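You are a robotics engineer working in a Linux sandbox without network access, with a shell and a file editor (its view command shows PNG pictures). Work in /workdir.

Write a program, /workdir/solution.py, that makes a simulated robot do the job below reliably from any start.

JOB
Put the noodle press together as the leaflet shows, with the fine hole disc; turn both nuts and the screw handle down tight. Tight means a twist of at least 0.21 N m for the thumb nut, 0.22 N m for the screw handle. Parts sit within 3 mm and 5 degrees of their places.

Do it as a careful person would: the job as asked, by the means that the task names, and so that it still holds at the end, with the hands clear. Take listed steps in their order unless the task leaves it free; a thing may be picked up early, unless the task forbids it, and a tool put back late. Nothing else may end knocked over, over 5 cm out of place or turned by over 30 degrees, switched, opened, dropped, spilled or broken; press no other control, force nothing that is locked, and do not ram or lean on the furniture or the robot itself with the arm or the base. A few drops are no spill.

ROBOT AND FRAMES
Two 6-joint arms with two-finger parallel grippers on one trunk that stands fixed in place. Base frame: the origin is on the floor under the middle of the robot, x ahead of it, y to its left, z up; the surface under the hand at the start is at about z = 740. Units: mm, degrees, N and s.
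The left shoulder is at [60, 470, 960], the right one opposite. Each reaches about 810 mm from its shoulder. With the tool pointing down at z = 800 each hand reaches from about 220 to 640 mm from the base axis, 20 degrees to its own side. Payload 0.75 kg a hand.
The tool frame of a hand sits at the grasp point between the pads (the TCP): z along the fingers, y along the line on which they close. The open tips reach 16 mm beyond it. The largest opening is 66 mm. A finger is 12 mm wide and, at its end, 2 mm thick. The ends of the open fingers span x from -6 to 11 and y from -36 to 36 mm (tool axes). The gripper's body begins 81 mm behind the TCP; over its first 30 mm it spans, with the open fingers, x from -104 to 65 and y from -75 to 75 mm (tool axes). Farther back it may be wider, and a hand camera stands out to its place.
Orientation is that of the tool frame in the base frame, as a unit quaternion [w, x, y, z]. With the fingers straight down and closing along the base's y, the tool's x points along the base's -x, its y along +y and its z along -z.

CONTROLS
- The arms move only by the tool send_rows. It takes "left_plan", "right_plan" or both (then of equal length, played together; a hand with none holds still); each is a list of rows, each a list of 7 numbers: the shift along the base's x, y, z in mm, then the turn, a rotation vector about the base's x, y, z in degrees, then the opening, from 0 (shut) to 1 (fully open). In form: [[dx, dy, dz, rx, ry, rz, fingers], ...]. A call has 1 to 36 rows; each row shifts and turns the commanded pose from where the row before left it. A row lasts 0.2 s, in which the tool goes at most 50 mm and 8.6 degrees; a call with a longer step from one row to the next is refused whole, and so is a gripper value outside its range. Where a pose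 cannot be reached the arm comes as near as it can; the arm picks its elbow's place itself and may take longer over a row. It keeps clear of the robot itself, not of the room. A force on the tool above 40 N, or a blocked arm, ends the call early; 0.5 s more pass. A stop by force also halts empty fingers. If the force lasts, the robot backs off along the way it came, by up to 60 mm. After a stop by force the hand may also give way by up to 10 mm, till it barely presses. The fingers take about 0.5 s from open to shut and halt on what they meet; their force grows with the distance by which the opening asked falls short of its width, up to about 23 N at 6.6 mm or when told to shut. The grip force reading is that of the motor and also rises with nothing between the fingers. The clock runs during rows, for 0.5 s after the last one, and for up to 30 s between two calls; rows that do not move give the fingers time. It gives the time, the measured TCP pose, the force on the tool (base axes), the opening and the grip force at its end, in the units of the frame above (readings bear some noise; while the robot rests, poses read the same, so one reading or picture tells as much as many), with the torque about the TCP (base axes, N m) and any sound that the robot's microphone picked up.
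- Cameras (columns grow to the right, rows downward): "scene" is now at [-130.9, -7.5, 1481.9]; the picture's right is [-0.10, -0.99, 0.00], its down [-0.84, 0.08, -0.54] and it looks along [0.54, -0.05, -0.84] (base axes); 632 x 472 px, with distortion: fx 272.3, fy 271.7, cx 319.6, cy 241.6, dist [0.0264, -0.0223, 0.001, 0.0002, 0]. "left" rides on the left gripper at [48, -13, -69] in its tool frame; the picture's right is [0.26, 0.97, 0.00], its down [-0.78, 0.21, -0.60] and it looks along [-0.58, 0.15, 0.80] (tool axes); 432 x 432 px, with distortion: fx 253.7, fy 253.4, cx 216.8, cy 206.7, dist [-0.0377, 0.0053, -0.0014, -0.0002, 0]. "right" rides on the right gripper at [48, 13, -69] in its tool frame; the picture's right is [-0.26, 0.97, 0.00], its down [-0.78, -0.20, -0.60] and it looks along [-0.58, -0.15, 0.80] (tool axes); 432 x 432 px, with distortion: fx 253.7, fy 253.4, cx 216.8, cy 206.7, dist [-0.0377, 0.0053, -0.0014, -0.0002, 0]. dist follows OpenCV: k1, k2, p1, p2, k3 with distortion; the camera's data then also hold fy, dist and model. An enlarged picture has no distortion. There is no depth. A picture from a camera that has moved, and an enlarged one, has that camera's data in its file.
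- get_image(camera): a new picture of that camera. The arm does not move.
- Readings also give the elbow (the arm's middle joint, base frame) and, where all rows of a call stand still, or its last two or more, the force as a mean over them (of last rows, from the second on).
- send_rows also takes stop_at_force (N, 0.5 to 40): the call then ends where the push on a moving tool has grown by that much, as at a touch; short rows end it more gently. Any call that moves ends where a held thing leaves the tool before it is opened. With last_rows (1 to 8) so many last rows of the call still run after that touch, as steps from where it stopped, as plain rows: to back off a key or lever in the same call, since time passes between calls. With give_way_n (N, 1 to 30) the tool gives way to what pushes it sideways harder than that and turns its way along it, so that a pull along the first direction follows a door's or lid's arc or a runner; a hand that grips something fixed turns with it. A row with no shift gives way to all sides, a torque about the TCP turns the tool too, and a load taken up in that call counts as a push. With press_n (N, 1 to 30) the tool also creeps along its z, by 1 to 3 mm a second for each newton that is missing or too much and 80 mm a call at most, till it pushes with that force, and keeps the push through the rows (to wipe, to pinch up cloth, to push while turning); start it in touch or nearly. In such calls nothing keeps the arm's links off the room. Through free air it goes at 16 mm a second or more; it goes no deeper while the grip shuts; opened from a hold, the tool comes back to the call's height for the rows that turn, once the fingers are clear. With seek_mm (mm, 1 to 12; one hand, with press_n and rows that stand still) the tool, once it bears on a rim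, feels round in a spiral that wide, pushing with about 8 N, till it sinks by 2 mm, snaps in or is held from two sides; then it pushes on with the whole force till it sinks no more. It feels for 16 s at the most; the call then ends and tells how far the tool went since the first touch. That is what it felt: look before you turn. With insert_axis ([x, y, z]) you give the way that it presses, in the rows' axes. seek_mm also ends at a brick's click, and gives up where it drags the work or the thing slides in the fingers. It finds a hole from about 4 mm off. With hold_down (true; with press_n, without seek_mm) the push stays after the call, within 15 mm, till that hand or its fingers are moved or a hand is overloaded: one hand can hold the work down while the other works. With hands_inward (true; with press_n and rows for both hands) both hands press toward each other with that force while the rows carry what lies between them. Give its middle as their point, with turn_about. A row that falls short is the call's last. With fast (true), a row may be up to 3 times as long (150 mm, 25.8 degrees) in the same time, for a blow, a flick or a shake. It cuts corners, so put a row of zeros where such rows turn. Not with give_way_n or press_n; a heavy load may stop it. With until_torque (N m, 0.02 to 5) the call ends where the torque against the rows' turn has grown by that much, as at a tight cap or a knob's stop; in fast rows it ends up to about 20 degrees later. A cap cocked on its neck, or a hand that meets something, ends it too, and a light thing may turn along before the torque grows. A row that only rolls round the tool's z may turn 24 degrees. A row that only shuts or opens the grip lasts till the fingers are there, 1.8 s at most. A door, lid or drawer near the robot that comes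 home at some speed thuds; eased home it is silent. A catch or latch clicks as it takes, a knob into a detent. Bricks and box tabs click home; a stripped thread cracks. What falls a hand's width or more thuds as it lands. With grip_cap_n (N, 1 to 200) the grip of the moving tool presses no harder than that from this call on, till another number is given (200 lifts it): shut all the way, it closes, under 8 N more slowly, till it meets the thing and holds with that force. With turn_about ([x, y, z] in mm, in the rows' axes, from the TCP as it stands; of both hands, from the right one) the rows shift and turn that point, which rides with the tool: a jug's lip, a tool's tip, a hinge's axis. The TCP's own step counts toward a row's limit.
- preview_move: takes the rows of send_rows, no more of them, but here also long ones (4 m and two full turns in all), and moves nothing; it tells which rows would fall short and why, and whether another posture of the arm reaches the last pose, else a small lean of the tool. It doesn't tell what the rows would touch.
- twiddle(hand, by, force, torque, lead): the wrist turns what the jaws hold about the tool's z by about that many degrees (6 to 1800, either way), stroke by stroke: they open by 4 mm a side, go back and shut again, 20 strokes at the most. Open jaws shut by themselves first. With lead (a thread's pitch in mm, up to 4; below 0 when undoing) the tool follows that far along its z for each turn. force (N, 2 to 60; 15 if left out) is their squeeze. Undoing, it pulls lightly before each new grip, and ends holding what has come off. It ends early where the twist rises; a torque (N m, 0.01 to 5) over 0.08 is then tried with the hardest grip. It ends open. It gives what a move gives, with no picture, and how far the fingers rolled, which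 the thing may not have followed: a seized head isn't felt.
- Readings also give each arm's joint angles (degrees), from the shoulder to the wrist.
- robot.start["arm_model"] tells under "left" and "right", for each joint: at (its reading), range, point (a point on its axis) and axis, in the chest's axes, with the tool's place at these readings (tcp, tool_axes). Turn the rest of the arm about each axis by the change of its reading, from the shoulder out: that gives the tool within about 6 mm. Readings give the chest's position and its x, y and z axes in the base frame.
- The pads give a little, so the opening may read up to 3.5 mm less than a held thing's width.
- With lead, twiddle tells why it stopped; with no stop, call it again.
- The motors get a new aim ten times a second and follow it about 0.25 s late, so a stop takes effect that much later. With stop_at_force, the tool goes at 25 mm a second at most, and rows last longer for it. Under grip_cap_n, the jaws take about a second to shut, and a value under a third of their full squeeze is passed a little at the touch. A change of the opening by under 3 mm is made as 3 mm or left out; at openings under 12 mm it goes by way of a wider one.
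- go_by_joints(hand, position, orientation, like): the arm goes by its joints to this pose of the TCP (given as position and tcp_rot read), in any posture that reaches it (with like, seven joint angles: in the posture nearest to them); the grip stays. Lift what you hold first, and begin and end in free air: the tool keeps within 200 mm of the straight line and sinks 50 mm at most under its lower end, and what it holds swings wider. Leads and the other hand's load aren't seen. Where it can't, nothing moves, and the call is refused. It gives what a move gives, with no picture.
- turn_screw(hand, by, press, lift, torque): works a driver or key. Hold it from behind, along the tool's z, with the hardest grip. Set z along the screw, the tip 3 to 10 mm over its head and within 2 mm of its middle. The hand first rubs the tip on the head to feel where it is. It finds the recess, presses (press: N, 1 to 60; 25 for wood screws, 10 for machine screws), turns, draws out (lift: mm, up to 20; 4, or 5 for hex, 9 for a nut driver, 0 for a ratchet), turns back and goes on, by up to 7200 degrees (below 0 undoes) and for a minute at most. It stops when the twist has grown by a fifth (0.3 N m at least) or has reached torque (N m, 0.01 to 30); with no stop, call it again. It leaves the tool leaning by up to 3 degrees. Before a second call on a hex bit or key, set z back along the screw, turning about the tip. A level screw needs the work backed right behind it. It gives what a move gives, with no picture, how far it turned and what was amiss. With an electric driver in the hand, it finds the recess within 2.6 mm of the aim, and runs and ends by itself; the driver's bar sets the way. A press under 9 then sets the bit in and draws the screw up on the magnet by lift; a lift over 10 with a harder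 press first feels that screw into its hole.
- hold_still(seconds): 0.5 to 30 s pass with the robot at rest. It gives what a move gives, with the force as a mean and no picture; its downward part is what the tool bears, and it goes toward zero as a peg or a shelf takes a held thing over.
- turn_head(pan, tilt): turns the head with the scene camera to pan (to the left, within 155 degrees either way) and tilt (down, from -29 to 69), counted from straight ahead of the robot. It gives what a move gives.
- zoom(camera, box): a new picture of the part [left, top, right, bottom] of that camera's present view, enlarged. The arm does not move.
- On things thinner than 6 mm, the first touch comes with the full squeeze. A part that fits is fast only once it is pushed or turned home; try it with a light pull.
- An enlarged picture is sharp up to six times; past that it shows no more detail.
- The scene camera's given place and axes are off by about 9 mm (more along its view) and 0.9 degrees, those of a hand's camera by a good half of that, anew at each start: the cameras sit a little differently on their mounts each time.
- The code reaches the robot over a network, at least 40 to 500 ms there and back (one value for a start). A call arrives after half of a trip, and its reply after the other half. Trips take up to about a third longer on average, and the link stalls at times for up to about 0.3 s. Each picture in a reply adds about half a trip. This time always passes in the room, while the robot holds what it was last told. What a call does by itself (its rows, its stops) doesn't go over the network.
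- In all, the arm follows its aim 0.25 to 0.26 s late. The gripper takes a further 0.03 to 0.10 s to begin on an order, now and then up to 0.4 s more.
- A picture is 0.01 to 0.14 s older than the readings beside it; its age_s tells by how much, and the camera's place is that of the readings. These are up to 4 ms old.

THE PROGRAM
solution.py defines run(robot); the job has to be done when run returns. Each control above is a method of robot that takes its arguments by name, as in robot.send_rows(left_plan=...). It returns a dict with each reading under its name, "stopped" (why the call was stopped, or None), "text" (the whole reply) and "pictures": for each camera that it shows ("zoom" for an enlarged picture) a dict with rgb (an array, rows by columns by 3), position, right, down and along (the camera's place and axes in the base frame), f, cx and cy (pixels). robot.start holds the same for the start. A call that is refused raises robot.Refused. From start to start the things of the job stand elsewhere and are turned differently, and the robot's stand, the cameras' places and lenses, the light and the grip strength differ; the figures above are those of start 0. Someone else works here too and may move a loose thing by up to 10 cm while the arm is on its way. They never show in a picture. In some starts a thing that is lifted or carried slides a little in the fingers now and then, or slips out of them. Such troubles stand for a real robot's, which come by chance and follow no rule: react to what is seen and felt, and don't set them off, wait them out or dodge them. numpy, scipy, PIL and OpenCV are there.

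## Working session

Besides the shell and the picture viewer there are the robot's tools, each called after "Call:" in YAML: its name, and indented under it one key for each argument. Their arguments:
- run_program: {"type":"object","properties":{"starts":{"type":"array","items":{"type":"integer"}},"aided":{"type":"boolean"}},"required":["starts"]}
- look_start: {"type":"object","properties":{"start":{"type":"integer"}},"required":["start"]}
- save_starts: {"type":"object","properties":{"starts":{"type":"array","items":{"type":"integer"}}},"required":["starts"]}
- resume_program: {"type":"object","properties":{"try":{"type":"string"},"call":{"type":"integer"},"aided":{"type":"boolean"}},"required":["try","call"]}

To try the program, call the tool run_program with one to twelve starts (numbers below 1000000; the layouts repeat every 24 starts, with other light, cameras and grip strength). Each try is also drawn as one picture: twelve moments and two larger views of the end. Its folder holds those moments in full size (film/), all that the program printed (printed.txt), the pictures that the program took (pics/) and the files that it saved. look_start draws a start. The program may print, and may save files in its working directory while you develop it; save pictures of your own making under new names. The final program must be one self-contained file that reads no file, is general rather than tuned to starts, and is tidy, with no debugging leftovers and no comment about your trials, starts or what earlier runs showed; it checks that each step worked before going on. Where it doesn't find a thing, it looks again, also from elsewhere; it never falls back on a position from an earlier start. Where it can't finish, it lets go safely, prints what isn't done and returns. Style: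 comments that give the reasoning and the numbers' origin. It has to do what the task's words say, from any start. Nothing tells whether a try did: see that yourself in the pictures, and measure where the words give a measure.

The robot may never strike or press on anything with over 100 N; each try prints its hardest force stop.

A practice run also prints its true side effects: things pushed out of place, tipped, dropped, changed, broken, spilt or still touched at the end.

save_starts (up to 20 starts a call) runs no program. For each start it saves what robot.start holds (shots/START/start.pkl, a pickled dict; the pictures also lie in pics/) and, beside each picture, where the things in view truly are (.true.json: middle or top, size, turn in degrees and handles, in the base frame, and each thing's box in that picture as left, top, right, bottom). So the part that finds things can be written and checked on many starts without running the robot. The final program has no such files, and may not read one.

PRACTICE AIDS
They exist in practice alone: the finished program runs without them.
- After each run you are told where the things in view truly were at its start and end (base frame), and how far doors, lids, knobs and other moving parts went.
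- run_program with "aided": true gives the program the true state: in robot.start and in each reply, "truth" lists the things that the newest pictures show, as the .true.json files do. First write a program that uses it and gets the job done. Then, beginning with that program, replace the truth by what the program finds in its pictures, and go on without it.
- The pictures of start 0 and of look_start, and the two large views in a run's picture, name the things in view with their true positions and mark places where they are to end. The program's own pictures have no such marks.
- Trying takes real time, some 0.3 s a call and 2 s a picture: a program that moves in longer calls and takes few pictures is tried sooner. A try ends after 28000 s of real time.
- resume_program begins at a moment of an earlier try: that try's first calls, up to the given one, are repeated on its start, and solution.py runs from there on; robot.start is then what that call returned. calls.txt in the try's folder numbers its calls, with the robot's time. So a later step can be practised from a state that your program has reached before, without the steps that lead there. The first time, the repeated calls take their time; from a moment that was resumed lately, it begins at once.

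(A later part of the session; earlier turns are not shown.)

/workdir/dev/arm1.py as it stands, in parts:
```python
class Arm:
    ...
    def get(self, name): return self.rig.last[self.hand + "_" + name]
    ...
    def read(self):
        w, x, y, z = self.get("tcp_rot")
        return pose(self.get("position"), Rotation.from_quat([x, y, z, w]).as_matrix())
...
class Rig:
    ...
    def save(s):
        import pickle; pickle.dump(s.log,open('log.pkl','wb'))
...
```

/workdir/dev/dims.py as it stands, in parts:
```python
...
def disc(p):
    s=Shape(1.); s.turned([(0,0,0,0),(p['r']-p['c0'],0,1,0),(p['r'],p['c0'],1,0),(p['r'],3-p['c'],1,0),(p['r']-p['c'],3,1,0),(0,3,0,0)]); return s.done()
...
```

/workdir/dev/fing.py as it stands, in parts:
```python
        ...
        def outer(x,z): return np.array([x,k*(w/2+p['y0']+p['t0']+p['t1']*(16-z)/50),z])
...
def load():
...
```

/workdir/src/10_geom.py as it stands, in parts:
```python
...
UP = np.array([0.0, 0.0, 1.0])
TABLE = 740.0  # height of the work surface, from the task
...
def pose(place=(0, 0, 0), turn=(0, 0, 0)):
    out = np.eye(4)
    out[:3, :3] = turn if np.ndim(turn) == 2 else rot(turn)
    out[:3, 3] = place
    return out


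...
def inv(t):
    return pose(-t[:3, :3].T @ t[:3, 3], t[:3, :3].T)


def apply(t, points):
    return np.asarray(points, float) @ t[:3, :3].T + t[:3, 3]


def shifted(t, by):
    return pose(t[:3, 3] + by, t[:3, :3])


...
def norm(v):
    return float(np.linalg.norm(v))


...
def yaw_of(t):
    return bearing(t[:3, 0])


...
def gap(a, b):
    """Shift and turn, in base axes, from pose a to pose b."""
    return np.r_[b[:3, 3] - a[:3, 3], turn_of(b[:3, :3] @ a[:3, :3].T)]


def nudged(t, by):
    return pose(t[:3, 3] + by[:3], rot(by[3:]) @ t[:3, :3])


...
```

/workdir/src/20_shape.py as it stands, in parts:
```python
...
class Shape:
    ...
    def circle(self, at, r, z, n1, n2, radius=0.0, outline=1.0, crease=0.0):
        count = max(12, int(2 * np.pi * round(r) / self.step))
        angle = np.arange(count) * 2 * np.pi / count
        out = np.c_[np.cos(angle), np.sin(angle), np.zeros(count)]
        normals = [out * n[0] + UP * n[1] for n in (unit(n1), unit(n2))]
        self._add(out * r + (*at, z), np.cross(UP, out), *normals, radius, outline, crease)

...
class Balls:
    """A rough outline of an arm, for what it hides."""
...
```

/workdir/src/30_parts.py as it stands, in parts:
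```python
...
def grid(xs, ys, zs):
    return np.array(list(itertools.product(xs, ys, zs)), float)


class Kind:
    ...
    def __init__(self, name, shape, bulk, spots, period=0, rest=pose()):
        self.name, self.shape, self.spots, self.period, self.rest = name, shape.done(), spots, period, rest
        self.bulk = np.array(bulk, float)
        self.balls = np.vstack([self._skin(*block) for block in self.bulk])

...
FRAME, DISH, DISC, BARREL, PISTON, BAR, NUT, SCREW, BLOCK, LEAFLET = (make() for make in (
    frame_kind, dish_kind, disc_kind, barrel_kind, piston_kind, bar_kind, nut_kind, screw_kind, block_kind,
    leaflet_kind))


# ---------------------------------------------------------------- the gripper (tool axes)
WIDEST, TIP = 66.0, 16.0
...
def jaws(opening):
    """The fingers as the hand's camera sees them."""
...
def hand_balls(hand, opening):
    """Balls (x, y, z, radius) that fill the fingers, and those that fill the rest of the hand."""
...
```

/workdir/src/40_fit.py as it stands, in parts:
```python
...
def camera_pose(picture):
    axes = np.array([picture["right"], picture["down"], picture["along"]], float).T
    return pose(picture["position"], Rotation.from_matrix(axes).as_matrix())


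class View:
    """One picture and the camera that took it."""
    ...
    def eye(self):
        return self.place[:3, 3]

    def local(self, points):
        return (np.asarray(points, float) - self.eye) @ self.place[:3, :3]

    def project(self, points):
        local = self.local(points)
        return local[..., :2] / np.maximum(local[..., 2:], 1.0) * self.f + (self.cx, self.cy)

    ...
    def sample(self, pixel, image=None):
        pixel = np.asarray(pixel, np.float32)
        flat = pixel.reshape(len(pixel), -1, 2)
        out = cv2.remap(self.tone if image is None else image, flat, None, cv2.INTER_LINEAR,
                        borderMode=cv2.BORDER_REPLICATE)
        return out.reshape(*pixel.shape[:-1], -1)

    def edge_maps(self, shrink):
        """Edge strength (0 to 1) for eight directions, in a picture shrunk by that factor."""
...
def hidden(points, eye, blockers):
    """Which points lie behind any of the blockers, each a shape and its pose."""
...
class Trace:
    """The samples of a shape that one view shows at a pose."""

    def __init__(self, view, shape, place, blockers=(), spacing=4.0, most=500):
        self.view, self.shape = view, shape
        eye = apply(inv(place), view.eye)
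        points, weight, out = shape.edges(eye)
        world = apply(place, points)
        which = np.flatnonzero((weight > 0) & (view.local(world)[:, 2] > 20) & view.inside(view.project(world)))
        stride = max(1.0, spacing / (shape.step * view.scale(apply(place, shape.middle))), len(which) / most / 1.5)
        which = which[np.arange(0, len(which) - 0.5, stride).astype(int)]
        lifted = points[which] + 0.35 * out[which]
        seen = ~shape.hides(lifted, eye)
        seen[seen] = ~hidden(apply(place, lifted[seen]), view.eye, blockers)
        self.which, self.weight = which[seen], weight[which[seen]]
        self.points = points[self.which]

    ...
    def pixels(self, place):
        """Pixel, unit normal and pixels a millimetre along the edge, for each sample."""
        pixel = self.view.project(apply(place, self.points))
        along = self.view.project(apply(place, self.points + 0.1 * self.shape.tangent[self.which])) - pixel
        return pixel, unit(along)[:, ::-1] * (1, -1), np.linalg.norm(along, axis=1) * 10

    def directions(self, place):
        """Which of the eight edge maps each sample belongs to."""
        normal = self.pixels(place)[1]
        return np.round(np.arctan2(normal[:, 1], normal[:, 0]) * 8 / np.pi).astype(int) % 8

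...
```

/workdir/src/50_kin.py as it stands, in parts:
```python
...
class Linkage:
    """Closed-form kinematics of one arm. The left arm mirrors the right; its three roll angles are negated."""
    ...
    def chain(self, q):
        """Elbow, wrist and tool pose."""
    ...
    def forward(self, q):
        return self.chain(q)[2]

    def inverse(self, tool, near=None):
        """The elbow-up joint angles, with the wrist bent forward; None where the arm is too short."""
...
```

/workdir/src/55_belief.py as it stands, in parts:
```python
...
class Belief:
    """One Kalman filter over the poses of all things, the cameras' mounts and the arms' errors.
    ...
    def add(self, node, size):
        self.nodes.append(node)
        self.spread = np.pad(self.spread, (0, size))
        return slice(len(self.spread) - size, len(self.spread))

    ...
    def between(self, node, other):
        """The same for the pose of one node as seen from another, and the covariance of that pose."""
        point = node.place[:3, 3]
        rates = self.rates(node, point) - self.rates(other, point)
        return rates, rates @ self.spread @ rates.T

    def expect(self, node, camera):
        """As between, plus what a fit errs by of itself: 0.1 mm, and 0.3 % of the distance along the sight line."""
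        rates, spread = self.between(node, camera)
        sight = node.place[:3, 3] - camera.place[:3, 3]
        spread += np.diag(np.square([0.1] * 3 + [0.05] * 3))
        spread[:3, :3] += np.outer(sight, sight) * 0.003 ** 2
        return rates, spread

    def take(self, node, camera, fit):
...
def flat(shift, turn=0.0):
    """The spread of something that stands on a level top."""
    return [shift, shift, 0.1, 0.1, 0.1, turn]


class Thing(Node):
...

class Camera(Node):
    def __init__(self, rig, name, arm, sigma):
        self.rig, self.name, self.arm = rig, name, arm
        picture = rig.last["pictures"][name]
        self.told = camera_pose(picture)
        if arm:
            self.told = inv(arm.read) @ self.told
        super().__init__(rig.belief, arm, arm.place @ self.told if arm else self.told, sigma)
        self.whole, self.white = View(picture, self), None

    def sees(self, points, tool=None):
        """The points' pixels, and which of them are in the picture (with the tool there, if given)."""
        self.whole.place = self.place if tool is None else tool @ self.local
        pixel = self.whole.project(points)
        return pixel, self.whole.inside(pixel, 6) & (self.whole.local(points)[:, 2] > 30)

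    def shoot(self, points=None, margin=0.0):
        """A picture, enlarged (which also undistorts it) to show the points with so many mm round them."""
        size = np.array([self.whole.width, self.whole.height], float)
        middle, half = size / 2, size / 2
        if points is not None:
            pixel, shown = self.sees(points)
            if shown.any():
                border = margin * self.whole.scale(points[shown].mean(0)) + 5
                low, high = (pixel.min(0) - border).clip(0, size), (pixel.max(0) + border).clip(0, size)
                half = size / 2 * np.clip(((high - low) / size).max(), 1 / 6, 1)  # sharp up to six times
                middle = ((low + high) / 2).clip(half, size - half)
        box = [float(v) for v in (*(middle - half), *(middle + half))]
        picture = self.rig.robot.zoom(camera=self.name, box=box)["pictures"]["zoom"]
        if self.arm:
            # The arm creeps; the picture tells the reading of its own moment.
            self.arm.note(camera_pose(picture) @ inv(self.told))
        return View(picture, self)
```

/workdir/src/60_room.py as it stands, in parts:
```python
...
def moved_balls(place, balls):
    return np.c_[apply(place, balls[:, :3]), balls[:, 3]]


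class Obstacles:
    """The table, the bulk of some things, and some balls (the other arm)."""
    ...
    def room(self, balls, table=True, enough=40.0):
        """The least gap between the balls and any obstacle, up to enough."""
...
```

View /workdir/start0/pics/000_scene.png

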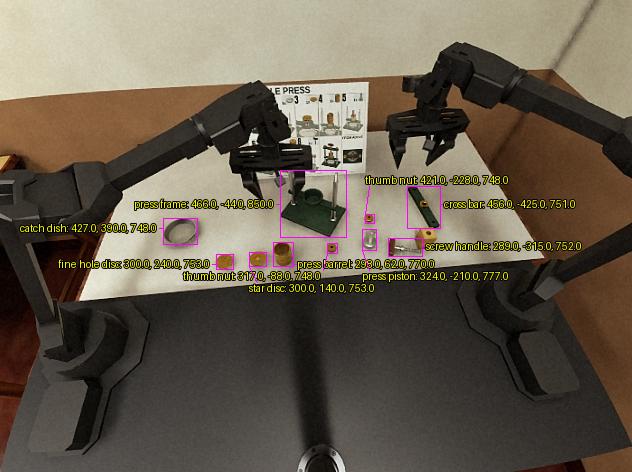

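```bash
cd /workdir && python3 -c "
import pickle,numpy as np
D=pickle.load(open('dev/scn.pkl','rb'))
for st,(C,P,TT) in D.items():
    print(st-24,' | '.join('%s %d,%d%s'%(t['name'].replace('press ','').replace(' hole disc','').replace('thumb ','').replace('catch ','').replace('cross ','').replace(' handle','').replace(' disc',''),t['centre'][0],t['centre'][1],(' y%d'%t['yaw'] if t['name'] in('press frame','cross bar','screw handle') else '')) for t in sorted(TT,key=lambda t:t['name']) if 'leaf' not in t['name']))
print(TT[0])
L=pickle.load(open('runs/011_start24/log.pkl','rb'))
from PIL import Image
e=[e for e in L if e['tag']=='leaflet'][0]
Image.fromarray(e['pic']['rgb']).save('/tmp/a.png')
print(e['pic'].keys()); print(e['r']['text'])
"; ls runs/002_start4/pics runs/003_start4/pics runs/004_start4/pics
```

```text
0 dish 427,390 | bar 456,-425 y-172 | fine 300,240 | barrel 298,62 | frame 466,-44 y-123 | piston 324,-210 | screw 289,-315 y161 | star 300,140 | nut 421,-228 | nut 317,-88
1 dish 620,393 | bar 399,-306 y117 | fine 354,294 | barrel 558,170 | frame 390,58 y7 | piston 359,-69 | screw 536,-85 y-69 | star 350,190 | nut 553,-222 | nut 489,-176
2 dish 597,384 | bar 619,-207 y-112 | fine 403,335 | barrel 661,207 | frame 492,72 y-56 | piston 445,-98 | screw 335,-87 y21 | star 400,240 | nut 521,-314 | nut 649,52
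3 dish 471,415 | bar 446,-194 y-78 | fine 350,285 | barrel 457,273 | frame 455,49 y86 | piston 628,-212 | screw 339,-240 y17 | star 350,190 | nut 323,-136 | nut 327,-39
4 dish 453,224 | bar 457,-530 y-163 | fine 294,147 | barrel 353,-212 | frame 477,-5 y-112 | piston 308,-38 | screw 373,-331 y-75 | star 300,40 | nut 431,-238 | nut 488,-189
5 dish 501,454 | bar 567,-83 y-53 | fine 352,489 | barrel 357,291 | frame 504,248 y4 | piston 466,119 | screw 339,-240 y-30 | star 350,390 | nut 309,210 | nut 357,-85
6 dish 488,131 | bar 483,-483 y-129 | fine 353,89 | barrel 339,157 | frame 498,-227 y177 | piston 439,-91 | screw 328,-431 y-120 | star 350,-10 | nut 356,-186 | nut 643,-285
7 dish 463,290 | bar 437,-454 y-44 | fine 300,240 | barrel 402,41 | frame 366,-89 y-173 | piston 295,-452 | screw 511,-292 y34 | star 300,140 | nut 566,-156 | nut 368,-301
8 dish 478,424 | bar 528,-400 y-153 | fine 305,291 | barrel 455,256 | frame 469,40 y-112 | piston 524,-154 | screw 464,-249 y-1 | star 300,190 | nut 346,-171 | nut 371,-362
9 dish 483,297 | bar 534,-236 y-99 | fine 350,290 | barrel 607,240 | frame 514,57 y-57 | piston 319,-102 | screw 426,-121 y-174 | star 350,190 | nut 421,-231 | nut 623,-307
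10 dish 573,335 | bar 623,-364 y-3 | fine 346,284 | barrel 489,206 | frame 474,-8 y-134 | piston 325,-208 | screw 397,-302 y-151 | star 350,190 | nut 318,-324 | nut 415,-238
11 dish 545,419 | bar 474,-224 y124 | fine 300,440 | barrel 377,68 | frame 465,244 y-151 | piston 346,-277 | screw 398,-42 y-59 | star 300,340 | nut 503,-14 | nut 470,89
{'name': 'press frame', 'centre': [465.0, 244.0, 850.0], 'size': [190.0, 130.0, 220.0], 'yaw': -151.0, 'tilt': 0, 'foot_top_z': [740.0, 960.0]}
dict_keys(['position', 'right', 'down', 'along', 'f', 'cx', 'cy', 'age_s', 'rgb'])
time: 5.9
left_position: [288.2, 470.4, 1113.0]
left_tcp_rot: [-0.004, -0.004, 1.0, -0.009]
left_ft_force: [5.2, -0.5, 2.7]
left_torque: [0.01, -0.18, 0.03]
left_opening: 66.0
left_finger_force: 0.1
left_joint angles: [-1.0, -23.7, 0.0, 103.3, 1.0, 100.8, -0.4]
left_elbow: [-6.1, 469.0, 1259.0]
right_position: [287.1, -470.4, 1111.2]
right_tcp_rot: [0.001, -0.003, 1.0, 0.002]
right_ft_force: [5.9, 0.5, 3.3]
right_torque: [-0.02, -0.22, -0.05]
right_opening: 66.0
right_finger_force: 0.2
right_joint angles: [-0.3, -24.2, 0.0, 104.0, 0.2, 100.1, -0.6]
right_elbow: [-8.8, -470.0, 1257.9]
right joints allow a turn about the tool's z of: [170.0, -170.0]
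chest position: [-0.0, 0.1, 960.0]
chest axes: [[1.0, 0.0, 0.0], [0.0, 1.0, 0.0], [0.0, 0.0, 1.0]]
head pan, tilt: [-1.8, 55.7]
runs/002_start4/pics:
000_left.json
000_left.png
000_right.json
000_right.png
000_scene.json
000_scene.png
002_scene.json
002_scene.png
003_zoom.json
003_zoom.png
004_zoom.json
004_zoom.png
005_zoom.json
005_zoom.png
006_zoom.json
006_zoom.png
007_zoom.json
007_zoom.png
008_zoom.json
008_zoom.png
009_zoom.json
009_zoom.png
010_zoom.json
010_zoom.png
011_zoom.json
011_zoom.png

runs/003_start4/pics:
000_left.json
000_left.png
000_right.json
000_right.png
000_scene.json
000_scene.png
002_zoom.json
002_zoom.png
003_left.json
003_left.png
005_zoom.json
005_zoom.png
008_zoom.json
008_zoom.png
009_left.json
009_left.png
011_zoom.json
011_zoom.png
014_zoom.json
014_zoom.png
015_left.json
015_left.png
018_zoom.json
018_zoom.png
022_zoom.json
022_zoom.png
024_zoom.json
024_zoom.png

runs/004_start4/pics:
000_left.json
000_left.png
000_right.json
000_right.png
000_scene.json
000_scene.png
```

View /tmp/a.png

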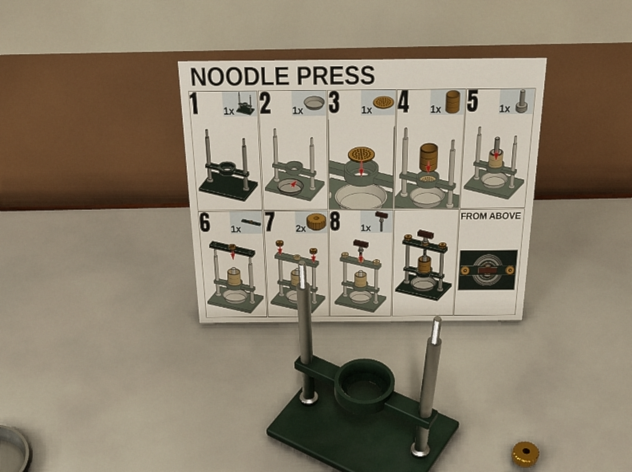

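```bash
cd /workdir && python3 -c "
import pickle,numpy as np
np.set_printoptions(precision=3,suppress=True,linewidth=200)
L=pickle.load(open('runs/011_start24/log.pkl','rb'))
for e in L[:5]+L[11:16]:
    p=e['pic']; print(e['tag'],np.array(e['box']),p['f'],p['cx'],p['cy'],np.array(p['along']),np.array(p['right']),p['rgb'].shape,np.median(p['rgb'].reshape(-1,3),0),np.quantile(p['rgb'],.95))
S=pickle.load(open('shots/0/start.pkl','rb'))
print(S.keys()); print({k:v for k,v in S['pictures']['scene'].items() if k!='rgb'}); print(S['arm_model']['right']); print(S['text'][:300])
"; head -c 1500 runs/013_start0/calls.txt; grep -n "STOP\|stop" -r runs/00[5-9]*/printed.txt runs/01*/printed.txt | head
```

```text
full [  0   0 632 472] 279.5 320.7 243.7 [ 0.564 -0.018 -0.826] [-0.032 -1.     0.   ] (472, 632, 3) [103.  85.  69.] 211.0
tile [109.178 203.383 227.087 291.442] 1564.9 1124.7 205.4 [ 0.564 -0.018 -0.826] [-0.032 -1.     0.   ] (472, 632, 3) [192. 184. 166.] 199.0
tile [183.17  201.652 300.528 289.299] 1568.0 732.6 215.1 [ 0.564 -0.018 -0.826] [-0.032 -1.     0.   ] (472, 632, 3) [162. 152. 132.] 175.0
tile [256.473 199.937 373.284 287.176] 1574.2 341.2 225.8 [ 0.564 -0.018 -0.826] [-0.032 -1.     0.   ] (472, 632, 3) [137. 129. 111.] 162.0
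tile [329.096 198.238 445.365 285.072] 1582.0 -50.1 235.9 [ 0.564 -0.018 -0.826] [-0.032 -1.     0.   ] (472, 632, 3) [153. 143. 125.] 164.0
leaflet [197.161  60.773 427.692 232.942] 801.5 335.4 496.2 [ 0.564 -0.018 -0.826] [-0.032 -1.     0.   ] (472, 632, 3) [155. 145. 125.] 199.0
full [  0   0 632 472] 279.5 320.7 243.7 [ 0.564 -0.018 -0.826] [-0.032 -1.     0.   ] (472, 632, 3) [76. 62. 49.] 180.0
fingers [ 40 100 392 432] 297.4 216.7 151.9 [ 0.552 -0.219 -0.804] [ 0.339  0.941 -0.024] (432, 432, 3) [70. 65. 50.] 197.0
fingers [ 40 100 392 432] 297.4 216.7 151.9 [ 0.551 -0.219 -0.805] [ 0.338  0.941 -0.025] (432, 432, 3) [142. 132. 114.] 225.0
fingers [ 40 100 392 432] 297.4 216.7 151.9 [ 0.552 -0.22  -0.804] [ 0.338  0.941 -0.025] (432, 432, 3) [147. 138. 121.] 203.0
dict_keys(['stopped', 'text', 'time', 'left_position', 'left_tcp_rot', 'left_ft_force', 'left_torque', 'left_opening', 'left_finger_force', 'left_joint angles', 'left_elbow', 'right_position', 'right_tcp_rot', 'right_ft_force', 'right_torque', 'right_opening', 'right_finger_force', 'right_joint angles', 'right_elbow', 'chest position', 'chest axes', 'head pan, tilt', 'pictures', 'arm_model'])
{'position': array([-130.9,   -7.5, 1481.9]), 'right': array([-0.1  , -0.995,  0.   ]), 'down': array([-0.838,  0.084, -0.539]), 'along': array([ 0.536, -0.054, -0.842]), 'f': 272.3, 'cx': 319.6, 'cy': 241.6, 'fy': 271.7, 'dist': array([ 0.026, -0.022,  0.001,  0.   ,  0.   ]), 'model': 'radial', 'age_s': 0.027}
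{'at': [38.04, -3.31, 0.0, 91.32, 0.02, 92.59, 38.02], 'range': [[-175.0, 175.0], [-104.0, 70.0], [0.0, 0.0], [2.0, 178.0], [-175.0, 175.0], [-105.0, 126.0], [-175.0, 175.0]], 'point': [[60.0, -470.0, -48.0], [60.0, -470.0, 0.0], [60.0, -470.0, 0.0], [93.2, -444.0, 302.9], [250.6, -320.9, 309.9], [329.3, -259.3, 313.4], [328.4, -259.9, 208.6]], 'axis': [[0.0, 0.0, 1.0], [-0.6162, 0.7876, 0.0], [0.0, 0.0, 0.0], [-0.6162, 0.7876, 0.0], [0.7871, 0.6159, 0.0348], [-0.6162, 0.7876, 0.0004], [-0.0084, -0.0061, -0.9999]], 'slides': [False, False, False, False, False, False, False], 'tcp': [327.7, -260.5, 113.6], 'tool_axes': [[-1.0, 0.0005, 0.0076], [0.0004, 1.0, -0.0061], [-0.0076, -0.0061, -1.0]]}
time: 0.0
left_position: [287.0, 43.4, 1044.5]
left_tcp_rot: [-0.003, 0.001, 1.0, 0.006]
left_ft_force: [-0.6, 0.3, -0.5]
left_torque: [0.0, 0.03, -0.02]
left_opening: 65.9
left_finger_force: 0.0
left_joint angles: [62.0, 27.0, 0.0, 54.6, 0.0, 99.1, 61.9]
left_elbow: [149.2, 302.9, 1199.9]
right_pos
1 1.8 s send_rows
2 3.0 s send_rows
3 4.1 s send_rows
4 5.4 s send_rows
5 6.6 s send_rows
6 7.8 s send_rows
7 9.0 s send_rows
8 10.7 s send_rows
9 12.5 s send_rows
10 14.3 s send_rows
11 16.1 s send_rows
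12 17.9 s send_rows
13 19.7 s send_rows
14 20.8 s send_rows
15 22.0 s send_rows
16 23.2 s send_rows
17 24.4 s send_rows
18 25.8 s send_rows
19 26.9 s send_rows
20 28.3 s send_rows
21 29.5 s send_rows
22 30.7 s send_rows
23 31.9 s send_rows
24 33.6 s send_rows
25 35.4 s send_rows
26 37.2 s send_rows
27 39.0 s send_rows
28 40.8 s send_rows
29 42.5 s send_rows
30 44.3 s send_rows
31 46.1 s send_rows
32 47.9 s send_rows
33 49.7 s send_rows
34 50.9 s send_rows
35 52.0 s send_rows
36 53.2 s send_rows
37 54.4 s send_rows
38 55.6 s send_rows
39 56.8 s send_rows
40 58.0 s send_rows
41 59.3 s send_rows
42 60.5 s send_rows
43 61.7 s send_rows
44 63.5 s send_rows
45 65.3 s send_rows
46 67.0 s send_rows
47 68.8 s send_rows
48 70.6 s send_rows
49 72.4 s send_rows
50 74.2 s send_rows
51 76.0 s send_rows
52 77.7 s send_rows
53 79.5 s send_rows
54 80.7 s send_rows
55 81.9 s send_rows
56 83.1 s send_rows
57 84.2 s send_rows
58 85.4 s send_rows
59 86.6 s send_rows
60 87.8 s send_rows
61 89.0 s send_rows
62 90.2 s send_rows
63 91.3 s send_rows
64 93.1 s send_rows
65 94.9 s send_rows
66 96.7 s send_rows
67 98.5 s send_rows
68 100.2 s send_rows
69 102.0 s send_rows
70 103.8 s send_rows
71 105.6 s send_rows
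72 107.4 s send_rows
73 109.1 s send_rows
74 110.3 s send_rows
75 111.5 s send_rows
76 112.7runs/005_start0/printed.txt:9:STOPPED stopped in row 4 (right hand): the held thing left the tool; the commanded pose is now the measured one
runs/006_start1/printed.txt:1:STOPPED stopped in row 7 (right hand): the force on the tool passed its limit at 52 N (the readings are from after the stop); the commanded pose is now the measured one
runs/006_start7/printed.txt:1:STOPPED stopped in row 8 (right hand): the force on the tool passed its limit at 48 N (the readings are from after the stop); the commanded pose is now the measured one
runs/006_start7/printed.txt:2:STOPPED stopped in row 8 (right hand): the force on the tool passed its limit at 40 N (the readings are from after the stop); the commanded pose is now the measured one
runs/006_start7/printed.txt:3:STOPPED stopped in row 7 (right hand): the force on the tool passed its limit at 77 N (the readings are from after the stop); the commanded pose is now the measured one
runs/007_start1/printed.txt:38:['stopped', 'text', '1.81 times; it has an f, cx and cy of its own', 'truth', 'pictures'] [[-0.1  -1.16 -1.2  -3.7  -0.12 -0.3 ]
```

```bash
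cd /workdir && python3 - <<'EOF'
import re
s=open('src/55_belief.py').read()
i=s.index('class Camera(Node):')
s=s[:i]+'''class Camera(Node):
    def __init__(self, rig, name, arm, sigma):
        self.rig, self.name, self.arm = rig, name, arm
        picture = rig.last["pictures"][name]
        self.told = camera_pose(picture)
        if arm:
            self.told = inv(arm.read) @ self.told
        super().__init__(rig.belief, arm, arm.place @ self.told if arm else self.told, sigma)
        self.whole = View(picture, self)
        self.size = np.array([self.whole.width, self.whole.height], float)

    def sees(self, points, tool=None):
        """The points' pixels, and which of them are in the picture (with the tool there, if given)."""
        self.whole.place = self.place if tool is None else tool @ self.local
        pixel = self.whole.project(points)
        return pixel, self.whole.inside(pixel, 6) & (self.whole.local(points)[:, 2] > 30)

    def enlarge(self, low, high):
        picture = self.rig.robot.zoom(camera=self.name, box=[float(v) for v in (*low, *high)])["pictures"]["zoom"]
        if self.arm:
            # The arm creeps; the picture tells the reading of its own moment.
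            self.arm.note(camera_pose(picture) @ inv(self.told))
        return picture

    def shoot(self, points=None, margin=0.0):
        """A picture, enlarged (which also undistorts it) to show the points with so many mm round them."""
        middle = half = self.size / 2
        if points is not None:
            pixel, shown = self.sees(points)
            if shown.any():
                border = margin * self.whole.scale(points[shown].mean(0)) + 5
                low, high = (pixel.min(0) - border).clip(0, self.size), (pixel.max(0) + border).clip(0, self.size)
                half = half * np.clip(((high - low) / self.size).max(), 1 / 6, 1)  # sharp up to six times
                middle = ((low + high) / 2).clip(half, self.size - half)
        return View(self.enlarge(middle - half, middle + half), self)

    def panorama(self, points, times=4.5):
        """One large picture of the points, blended from overlapping enlargements."""
        pixel = self.sees(points)[0]
        low, high = pixel.min(0).clip(0, self.size), pixel.max(0).clip(0, self.size)
        tile = self.size / times
        f, centre = self.whole.f * times, ((self.whole.cx, self.whole.cy) - low) * times
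        size = tuple(int(v) for v in (high - low) * times)
        ramps = [np.minimum(np.arange(n), np.arange(n)[::-1]).clip(0, 40) for n in self.size[::-1]]
        feather = np.outer(*ramps).astype(np.float32)[..., None]
        total = np.zeros((*size[::-1], 4), np.float32)
        for corner in itertools.product(*(np.linspace(a, b - t, int((b - a - t) / (0.85 * t)) + 2)
                                          for a, b, t in zip(low, high, tile))):
            picture = self.enlarge(corner, corner + tile)
            scale = f / picture["f"]
            move = np.c_[np.eye(2) * scale, centre - scale * np.array([picture["cx"], picture["cy"]])]
            total += cv2.warpAffine(np.dstack([picture["rgb"] * feather, feather]), move, size)
        rgb = total[..., :3] / np.maximum(total[..., 3:], 1e-3)
        return View(dict(rgb=rgb.clip(0, 255).astype(np.uint8), f=f, cx=centre[0], cy=centre[1]), self)
'''
open('src/55_belief.py','w').write(s)
EOF
cat > src/70_arm.py <<'EOF'
# ---------------------------------------------------------------- moving one arm

class Trouble(Exception):
    """A step did not work as it should."""


# Joint ranges, less a margin for the friction: a command out of reach would be cut short without notice.
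LOW, HIGH = np.array([-120, -60, 32, -120, 18, -166.0]), np.array([120, 66, 165, 120, 120, 166.0])
PARK = np.array([0, -25, 105, 0, 100, 0.0])  # high at its own side, out of the scene camera's way
JOINT_ERROR = [1.0, 0.6, 0.8, 2.5, 1.7, 1.5]  # standard deviation of true angle less reading
STRAY = np.array([1.5, 1.5, 1.5, 0.3, 0.3, 0.3])  # the rest of the error, which changes over some 60 degrees of travel
RUN_UP = np.array([0.3, 0.35, 0.4, 0.45, 0.5, 0.8])  # the last stretch of a fine move: 2 to 3 mm for each joint


def in_range(q):
    return q is not None and bool((q > LOW).all() and (q < HIGH).all())


class Arm(Node):
    """Where the hand truly is, and how to get it somewhere in spite of the joints' friction.

    Friction acts like play: a joint moves only while its command is a whole band ahead of it. goal is where
    the joints are meant to be and pull is how far the command is ahead of that.
    """

    def __init__(self, rig, hand):
        self.rig, self.hand, self.link = rig, hand, Linkage(rig.last, hand)
        self.belief, self.parent, self.slots = rig.belief, None, rig.belief.add(self, 15)
        self.belief.spread[self.slots, self.slots] = np.diag(np.square([*JOINT_ERROR, 1.5, 1.5, 1.5, *STRAY]))
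        self.errors = np.zeros(15)  # of six joints, of the shoulder's place, and the stray part
        self.q = np.delete(self.reading("joint angles"), 2) * self.link.mirror
        self.update()
        self.band = np.array([0.1, 0.95, 0.42, 0.3, 0.25, 0.08])
        self.goal, self.pull = self.q, np.zeros(6)
        self.order, self.load = WIDEST, None
        self.camera = Camera(rig, hand, self, [3.5] * 3 + [0.35] * 3)

    # ---- where it is

    def reading(self, name):
        return self.rig.last[f"{self.hand}_{name}"]

    @property
    def opening(self):
        return round(max(self.reading("opening"), 0) * 2) / 2

    def update(self):
        self.note(pose(self.reading("position"), Rotation.from_quat(np.roll(self.reading("tcp_rot"), -1)).as_matrix()))

    def note(self, read):
        q = self.link.inverse(read, self.q)
        if q is None:
            q = np.delete(self.reading("joint angles"), 2) * self.link.mirror
        keep = np.exp(-max(norm((q - self.q) * (1, 1, 1, 1, 1, 0.3)) - 0.15, 0) / 60)
        stray = slice(self.slots.stop - 6, self.slots.stop)
        self.belief.spread[stray] *= keep
        self.belief.spread[:, stray] *= keep
        self.belief.spread[stray, stray] += np.diag(STRAY ** 2) * (1 - keep ** 2)
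        self.errors[9:] *= keep
        self.read, self.q = read, q
        self.correct(0)

    def correct(self, by):
        self.errors += by
        self.local = self.at(self.q)

    def rates(self):
        joints = [gap(self.local, self.at(self.q + step)) * 100 for step in np.eye(6) / 100]
        return np.c_[np.transpose(joints), np.eye(6, 3), np.eye(6)]

    @property
    def _rest(self):
        return self.errors[9:] + np.r_[self.errors[6:9], 0, 0, 0]

    def at(self, q):
        """The true pose of the tool at these readings."""
        return nudged(self.link.forward(q + self.errors[:6]), self._rest)

    def solve(self, tool, near=None):
        """The readings at which the tool truly has this pose; None if they are out of range."""
        q = self.link.inverse(nudged(tool, -self._rest), near)
        return q - self.errors[:6] if q is not None and in_range(q - self.errors[:6]) else None

    def balls(self, q=None, opening=None):
        """Balls that fill the fingers, and those that fill the rest of the hand and the forearm."""
        elbow, wrist, tool = self.link.chain((self.q if q is None else q) + self.errors[:6])
        tool = nudged(tool, self._rest)
        fingers, body = hand_balls(self.hand, self.opening if opening is None else opening)
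        forearm = np.c_[np.linspace(elbow, wrist, 7), np.full(7, 40)]
        return moved_balls(tool, fingers), np.r_[moved_balls(tool, body), forearm]

    # ---- moving

    def _send(self, rows, **options):
        """Plays the rows; gives the reason for a stop, if there was one."""
        for first in range(0, len(rows), 36):
            plan = [[*map(float, row), self.order / WIDEST] for row in rows[first:first + 36]]
            stopped = self.rig.call("send_rows", **{self.hand + "_plan": plan}, **options)["stopped"]
            if stopped:
                self.forget_command()
                if "held thing left" in stopped:
                    raise Trouble("a thing slipped out of the fingers")
                return stopped
        return None

    def forget_command(self):
        """For when the robot has set the command to the measured pose."""
        self.goal, self.pull = self.q, np.zeros(6)

    def follow(self, path, touching=False, **options):
        """Takes the joints along the path, a row for each point. In free air, what they then still lack is
        put down to the command, so that the next move makes up for it."""
        aim, mark, began = self.link.forward(self.goal + self.pull), self.goal, self.q
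        rows = []
        for q in path:
            moves = abs(q - mark) > 0.06
            self.pull = np.where(moves, np.sign(q - mark) * self.band, self.pull)
            mark = np.where(moves, q, mark)
            ahead = self.link.forward(q + self.pull)
            step, aim = gap(aim, ahead), ahead
            count = int(max(norm(step[:3]) / 49, norm(step[3:]) / 8.5)) + 1
            rows += [step / count] * count
        driven = abs(np.diff([self.goal, *path], axis=0)).sum(0) > 0.15
        self.goal = path[-1]
        stopped = self._send(rows + [np.zeros(6)], **options)
        if stopped and not options:
            raise Trouble(f"the {self.hand} hand met something")
        if not touching and not stopped:
            self.pull = np.where(driven, self.pull, (self.goal + self.pull - self.q).clip(-self.band, self.band))
            self.goal = self.q
        return stopped

    def eased(self, stops, pace=36.0):
        """A path through these joint angles that starts and ends gently, at most pace mm a row."""
        stops = np.array(stops)
        lengths = [max(norm(gap(self.at(a), self.at(b))[:3]) / pace, abs(b - a).max() / (pace / 5), 1e-6)
                   for a, b in zip(stops, stops[1:])]
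        marks = np.r_[0, np.cumsum(lengths)]
        count = int(marks[-1]) + 3
        speed = np.minimum(np.minimum(np.arange(count), np.arange(count)[::-1]) + 0.7, 3)
        along = np.cumsum(speed) / speed.sum() * marks[-1]
        return np.transpose([np.interp(along, marks, column) for column in stops.T])

    def line(self, tool, pace):
        """The joint angles along the straight line from where the hand is meant to be to this pose."""
        start, path = self.at(self.goal), [self.goal]
        way = gap(start, tool)
        count = int(max(norm(way[:3]), 3 * norm(way[3:])) / pace) + 1
        for k in range(count):
            path.append(self.solve(nudged(start, way * (k + 1) / count), path[-1]))
            if path[-1] is None:
                raise Trouble(f"the {self.hand} hand cannot reach that far")
        return path[1:]

    def glide(self, tool, pace=8.0, touching=False, **options):
        return self.follow(self.line(tool, pace), touching, **options)

    def settle(self, tool, onward=-10 * UP, within=0.5):
        """Comes to rest at a pose nearby, each joint arriving the way that it has to go on: then the friction
        is the same each time, and the stroke onward runs straight."""
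        q, next_q = self.solve(tool, self.goal), self.solve(shifted(tool, onward), self.goal)
        if q is None or next_q is None:
            raise Trouble(f"the {self.hand} hand cannot reach that far")
        back = RUN_UP * np.where(abs(next_q - q) > 0.06, np.sign(next_q - q), (-1, 1, 1, 1, -1, -1))
        for _ in range(4):
            self.follow([*self.eased([self.goal, q - back], 15)[1:], q - back, q - back / 2, q])
            if norm(gap(self.place, tool) * (1, 1, 0.6, 1.5, 1.5, 0.7)) < within:
                break

    def feel_band(self):
        """Goes a little to either side: by as much as a joint overshoots on the way back, its band is too wide."""
        middle, step = self.q, np.array([1.5, 2, -2, 2, 2, 2])
        errors = []
        for side in (1, -1, 1):
            self.follow(self.eased([self.goal, middle + side * step], 10))
            errors.append((self.q - middle - side * step) * side * np.sign(step))
        change = np.clip(np.mean(errors[1:], 0) / 2, -self.band, self.band / 2)
        self.goal, self.band = self.q, self.band - change
        self.pull = np.sign(step) * self.band

    def grip(self, opening):
        self.order = opening
        self._send([np.zeros(6)] * 2)
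EOF
cat > src/75_find.py <<'EOF'
# ---------------------------------------------------------------- finding things anywhere on the table

ZONE = np.array([[250, -640], [760, 640]])  # the part of the table that the arms can work on


def colours(view):
    """Masks for the parts' colours, judged against the table's white in the same picture."""
    smooth = cv2.blur(view.rgb, (3, 3)).astype(np.float32) + 2
    pixel = view.project(grid(np.arange(340, 620, 12), np.arange(-600, 600, 12), [TABLE]))
    pixel = pixel[view.inside(pixel)]
    table = view.sample(pixel, smooth)[:, :] if len(pixel) > 50 else smooth[::9, ::9].reshape(-1, 3)
    red, green, blue = cv2.split(smooth / table[table.sum(1) >= np.quantile(table.sum(1), 0.6)].mean(0))
    # Red and blue over green are about 0.7 and 0.8 for the paint, 1.4 and 0.3 for brass and wood,
    # and 1.8 and 0.7 for the handle.
    masks = {"green": red < 0.88 * green, "brass": (blue < 0.58 * green) & (red > 1.05 * green),
             "red": (red > 1.4 * green) & (blue > 0.45 * green)}
    return {**masks, "grey": ~(masks["green"] | masks["brass"] | masks["red"])}


def colour_share(view, masks, kind, place, offsets=np.zeros((1, 3))):
    """The share of a kind's spots that show their colour (for its worst colour), at each shifted place."""
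    shares = []
    for colour, spots in kind.spots.items():
        u, v = view.project(apply(place, spots) + offsets[:, None]).astype(int).transpose(2, 0, 1)
        inside = (u >= 0) & (u < view.width) & (v >= 0) & (v < view.height)
        shares.append((masks[colour][v * inside, u * inside] & inside).mean(1))
    return np.min(shares, 0)


def scan(view, masks, kind, blockers, zone=ZONE):
    """Tries a kind at every place and turn in the zone; gives the likely places, the best first."""
    cell = 0.2 * (view.eye[2] - TABLE) + 20
    found = []
    for x, y in itertools.product(*(np.arange(a + cell / 2, b + cell / 2, cell) for a, b in zone.T)):
        centre = np.array([x, y, TABLE])
        if view.local(centre)[2] < 60 or not view.inside(view.project(centre), -cell * view.scale(centre) / 2):
            continue
        # Coarse enough that the thing spans some 60 pixels; steps of two of those, or 6 degrees, still hit its edges.
        shrink = int(np.clip(round(min(kind.shape.size, 260) * view.scale(centre) / 60), 1, 6))
        steps = np.arange(-cell / 2, cell / 2, 2 * shrink / view.scale(centre))
        offsets = grid(steps, steps, [0])
        for yaw in np.arange(*kind.yaws):
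            place = kind.lying(x, y, yaw)
            share = colour_share(view, masks, kind, place, offsets)
            some, share = offsets[share > 0.45], share[share > 0.45]
            if not len(some):
                continue
            place, some = shifted(place, some.mean(0)), some - some.mean(0)
            trace = Trace(view, kind.shape, place, spacing=2 * shrink, most=60, whole=True)
            maps = view.edge_maps(shrink)
            u, v = ((view.project(apply(place, trace.points) + some[:, None]) + 0.5) / shrink).astype(int).transpose(2, 0, 1)
            edges = maps[trace.directions(place), v.clip(0, maps.shape[1] - 1), u.clip(0, maps.shape[2] - 1)]
            score = edges @ trace.weight / trace.weight.sum() * (0.5 + share / 2)
            for _ in range(2):
                best = score.argmax()
                found.append((score[best], shifted(place, some[best])))
                score[np.linalg.norm(some - some[best], axis=1) < 25] = 0
    places = []
    for _, place in sorted(found, key=lambda item: -item[0]):
        if all(norm(gap(place, other) * (1, 1, 1, 0.2, 0.2, 0.2)) > 15 for other in places):
            spots = apply(place, np.vstack(list(kind.spots.values())))
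            if hidden(spots, view.eye, blockers).mean() < 0.6:
                places.append(place)
                if len(places) == 8:
                    break
    return places


def hole_count(view, disc):
    """How many dark holes a disc shows within its plain rim."""
    steps = np.arange(-24, 24, 0.25)
    face = view.sample(view.project(apply(disc.place, grid(steps, steps, [3]))).reshape(len(steps), -1, 2)).mean(2)
    # Holes of about 3 mm stand out as dips between blurs of 0.7 and 2 mm.
    dips = cv2.GaussianBlur(face, (0, 0), 8) - cv2.GaussianBlur(face, (0, 0), 3)
    radius = np.hypot(*np.meshgrid(steps, steps))
    deepest = (dips == cv2.dilate(dips, np.ones((13, 13)))) & (radius < 20)
    return int((dips[deepest] > 0.35 * dips[deepest].max()).sum())
EOF
cat > src/80_rig.py <<'EOF'
# ---------------------------------------------------------------- the robot and what it knows of the table

class Rig:
    def __init__(self, robot):
        self.robot, self.last = robot, robot.start
        self.belief, self.things = Belief(), []
        self.arms = [Arm(self, "left"), Arm(self, "right")]
        self.head = Camera(self, "scene", None, [9.0] * 3 + [0.9] * 3)

    def call(self, name, **arguments):
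        self.last = getattr(self.robot, name)(**arguments)
        for arm in self.arms:
            arm.update()
        return self.last

    def other(self, arm):
        return self.arms[arm is self.arms[0]]

    def all(self, kind):
        return [thing for thing in self.things if thing.kind is kind]

    # ---- looking

    def blockers(self, view, but=None):
        out = [(thing.shape, thing.place) for thing in self.things if thing is not but]
        for arm in self.arms:
            if arm is not but:
                out.append((jaws(arm.opening), arm.place))
            if arm is not view.camera.arm:
                out.append((Balls(arm.balls()[1]), np.eye(4)))
        return out

    def observe(self, view, node, least=0.45):
        """Fits a thing, or an arm's own fingers, to a picture and learns from the fit if it is a good one."""
        view.place = view.camera.place
        shape = jaws(node.opening) if node in self.arms else node.shape
        fit = locate(view, shape, node.place, self.belief.expect(node, view.camera)[1], self.blockers(view, node))
        good = fit.score > least and fit.count >= 12 and fit.surprise < 45
        if good:
            self.belief.take(node, view.camera, fit)
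            view.place = view.camera.place
        return good

    def look(self, camera, *things, points=None):
        """One picture of these things (or of those points); gives the things that were found in it."""
        doubt = max(np.sqrt(np.trace(self.belief.between(thing, camera)[1][:3, :3])) for thing in things)
        points = np.vstack([thing.outline for thing in things]) if points is None else points
        view = camera.shoot(points, 5 + 2 * doubt)
        return [thing for thing in things if self.observe(view, thing)]

    def discover(self, view, kinds, zone=ZONE):
        """Searches a picture for one more thing of each of the kinds, and takes in those that it finds."""
        masks, found = colours(view), []
        doubt = np.diag(np.square([5, 5, 0.012 * (view.eye[2] - TABLE), 1, 1, 4]))
        for kind in kinds:
            blockers, taken = self.blockers(view), Obstacles([(t.kind, t.place) for t in self.things])
            best, best_merit = None, 0.42
            for place in scan(view, masks, kind, blockers, zone):
                fit = locate(view, kind.shape, place, doubt, blockers)
                merit = fit.merit * min(1, 0.4 + colour_share(view, masks, kind, fit.place)[0])
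                if merit > best_merit and taken.room(moved_balls(fit.place, kind.balls), False) > -4:
                    best, best_merit = fit.place, merit
            if best is not None:
                # The fit may float a little along the line of sight; the thing itself lies on the table.
                lying = kind.lying(0, 0, yaw_of(best))
                middle, height = apply(best, kind.shape.middle), apply(lying, kind.shape.middle)
                middle += (middle - view.eye) * (height[2] - middle[2]) / (middle[2] - view.eye[2])
                thing = Thing(self.belief, kind, shifted(lying, middle - height), flat(25, 8))
                self.things.append(thing)
                self.observe(view, thing)
                found.append(thing)
        return found

    # ---- keeping clear

    def obstacles(self, arm, but=()):
        things = [(thing.kind, thing.place) for thing in self.things if thing is not arm.load and thing not in but]
        return Obstacles(things, np.vstack(self.other(arm).balls()))

    def swept(self, arm, q):
        """Balls for the arm at these joint angles, with what it carries."""
        balls = list(arm.balls(q))
        if arm.load:
            balls.append(moved_balls(arm.at(q) @ arm.load.local, arm.load.kind.balls))
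        return np.vstack(balls)

    def travel(self, arm, q):
        """Goes by the joints, as directly as 20 mm of room on the way allows (less where it starts and ends)."""
        def raised(q, by):
            by = min(by, max(q[1] + 35, 0))
            return q + (0, -by, 0, 0, min(by, max(HIGH[4] - 3 - q[4], 0)), 0)

        def clear(q):
            tip = arm.at(q)[:3, 3]
            need = min(20, *(room - 1.5 + 0.2 * norm(tip - place) for room, place in ends))
            return obstacles.room(self.swept(arm, q)) > need

        obstacles = self.obstacles(arm)
        ends = [(obstacles.room(self.swept(arm, end)), arm.at(end)[:3, 3]) for end in (arm.goal, q)]
        for first, last in sorted(itertools.product((0, 7, 15, 25, 38, 55), repeat=2), key=sum):
            stops = [arm.goal, raised(arm.goal, first), raised(q, last), q]
            if all(clear(point) for point in arm.eased(stops, 14)):
                arm.follow(arm.eased(stops, 28 if arm.load else 38))
                return
        raise Trouble(f"there is no free way for the {arm.hand} hand")

    def park(self, arm):
        if abs(arm.goal - PARK).max() > 8:
            self.travel(arm, PARK)
EOF
python3 - <<'EOF'
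s=open('/workdir/src/40_fit.py').read()
s=s.replace('''    def __init__(self, view, shape, place, blockers=(), spacing=4.0, most=500):''','''    def __init__(self, view, shape, place, blockers=(), spacing=4.0, most=500, whole=False):''')
s=s.replace('''(view.local(world)[:, 2] > 20) & view.inside(view.project(world)))''','''(view.local(world)[:, 2] > 20)
                               & (whole | view.inside(view.project(world))))''')
open('/workdir/src/40_fit.py','w').write(s)
s=open('/workdir/src/30_parts.py').read()
s=s.replace('''        self.bulk = np.array(bulk, float)
''','''        self.bulk, self.yaws = np.array(bulk, float), (0, max(period, 1), 6)
''')
s=s.replace('''    make for''','''    make for''')
s=s.replace('''    leaflet_kind))
''','''    leaflet_kind))
LEAFLET.yaws = (-120, -59, 2)  # it faces the robot
''')
open('/workdir/src/30_parts.py','w').write(s)
EOF
cat > dev/tools.py <<'EOF'
import pickle,glob,sys,os,time
for _f in sorted(glob.glob('/workdir/src/*.py')):
    exec(compile(open(_f).read(),_f,'exec'))
exec(open('/workdir/dev/draw.py').read())
EOF
cat > dev/draw.py <<'EOF'
np.set_printoptions(precision=2,suppress=True,linewidth=200)
def overlay(view,items,up=2,others=()):
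    im=cv2.resize(view.rgb,None,fx=up,fy=up,interpolation=cv2.INTER_CUBIC)
    im=(255*(im/255.)**0.7).astype(np.uint8)
    for shape,place in items:
        t=Trace(view,shape,place,[o for o in others if o[0] is not shape or o[1] is not place],spacing=5,most=1000)
        if not len(t): continue
        px,_,_=t.pixels(place)
        for (u,v),w in zip((px+.5)*up-.5,t.weight):
            cv2.circle(im,(int(round(u*16)),int(round(v*16))),12,(255,0,255) if w>=.6 else (0,255,255),-1,cv2.LINE_AA,4)
    return im
def montage(ims,cols,path='/tmp/a.png'):
    from PIL import Image
    w=max(i.shape[1] for i in ims); h=max(i.shape[0] for i in ims)
    W=Image.new('RGB',(w*cols,h*((len(ims)+cols-1)//cols)))
    for k,i in enumerate(ims): W.paste(Image.fromarray(i),(w*(k%cols),h*(k//cols)))
    W.save(path)
NAMES={'press frame':FRAME,'catch dish':DISH,'fine hole disc':DISC,'star disc':DISC,'press barrel':BARREL,'press piston':PISTON,'cross bar':BAR,'thumb nut':NUT,'screw handle':SCREW}
EOF
cat > dev/offl.py <<'EOF'
# offline survey on the logged tiles
exec(open('/workdir/dev/tools.py').read())
class Fake:
    def __init__(s,st):
        s.L=pickle.load(open(f'/workdir/runs/011_start{st}/log.pkl','rb')); S=pickle.load(open(f'/workdir/shots/{st-24}/start.pkl','rb'))
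        s.start=dict(s.L[0]['r'],arm_model=S['arm_model'],pictures=dict(S['pictures'],scene=s.L[0]['pic']))
def pano(rig,L,times=4.5):
    cam=rig.head; pts=grid(ZONE[:,0],ZONE[:,1],[TABLE,TABLE+200]); pts=np.r_[pts,[[850,0,1030]]]
    pixel=cam.sees(pts)[0]; low, high = pixel.min(0).clip(0, cam.size), pixel.max(0).clip(0, cam.size)
    f, centre = cam.whole.f * times, ((cam.whole.cx, cam.whole.cy) - low) * times
    size = tuple(int(v) for v in (high - low) * times)
    ramps = [np.minimum(np.arange(n), np.arange(n)[::-1]).clip(0, 40) for n in cam.size[::-1]]
    feather = np.outer(*ramps).astype(np.float32)[..., None]
    total = np.zeros((*size[::-1], 4), np.float32)
    for e in L[:12]:
        picture=e['pic']; w={'tile':1,'leaflet':.02,'full':.0003}[e['tag']]
        scale = f / picture["f"]
        move = np.c_[np.eye(2) * scale, centre - scale * np.array([picture["cx"], picture["cy"]])]
        total += w*cv2.warpAffine(np.dstack([picture["rgb"] * feather, feather]), move, size)
    rgb = total[..., :3] / np.maximum(total[..., 3:], 1e-3)
    return View(dict(rgb=rgb.clip(0, 255).astype(np.uint8), f=f, cx=centre[0], cy=centre[1]), cam)
if __name__=='__main__':
    D=pickle.load(open('/workdir/dev/scn.pkl','rb'))
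    _loc=locate
    for st in map(int,sys.argv[1:]):
        fk=Fake(st); rig=Rig(fk); v=pano(rig,fk.L); t0=time.time()
        log=[]
        def locate(view,shape,*a):
            f=_loc(view,shape,*a); log.append((shape,f)); return f
        rig.discover(v,[LEAFLET],np.array([[560,-250],[900,250]]))
        rig.discover(v,[FRAME,BAR,DISH,SCREW,BARREL,BLOCK,PISTON,DISC,DISC,NUT,NUT])
        out=[]
        for t in rig.things:
            tr=[x for x in D[st][2] if NAMES.get(x['name']) is t.kind]
            d=min([norm(t.middle[:2]-x['centre'][:2]) for x in tr],default=-1)
            ms=sorted({round(f.merit,2) for s,f in log if s is t.shape and all(norm(apply(f.place,s.middle)-o.middle)>20 for o in rig.all(t.kind))},reverse=True)
            me=max([f.merit for s,f in log if s is t.shape and norm(apply(f.place,s.middle)-t.middle)<20],default=0)
            out.append('%s %.0f (%.2f/%.2f)%s'%(t.kind.name,d,me,ms[0] if ms else 0,' h%d'%hole_count(v,t) if t.kind is DISC else ''))
        print(st,'%.0fs'%(time.time()-t0),len(rig.things),'; '.join(out))
        it=[(t.shape,t.place) for t in rig.things]
        montage([overlay(v,it,.6,it)],1)
EOF
python3 dev/offl.py 24
```

```text
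24 18s 12 leaflet -1 (0.68/0.53); frame 9 (0.72/0.27); bar 12 (0.92/0.11); dish 10 (0.76/0.62); screw 11 (0.63/0.29); barrel 8 (0.83/0.28); block -1 (0.91/0.36); piston 9 (0.67/0.55); disc 9 (0.84/0.79) h6; disc 9 (0.84/0.79) h6; nut 10 (0.77/0.64); nut 10 (0.77/0.64)
```

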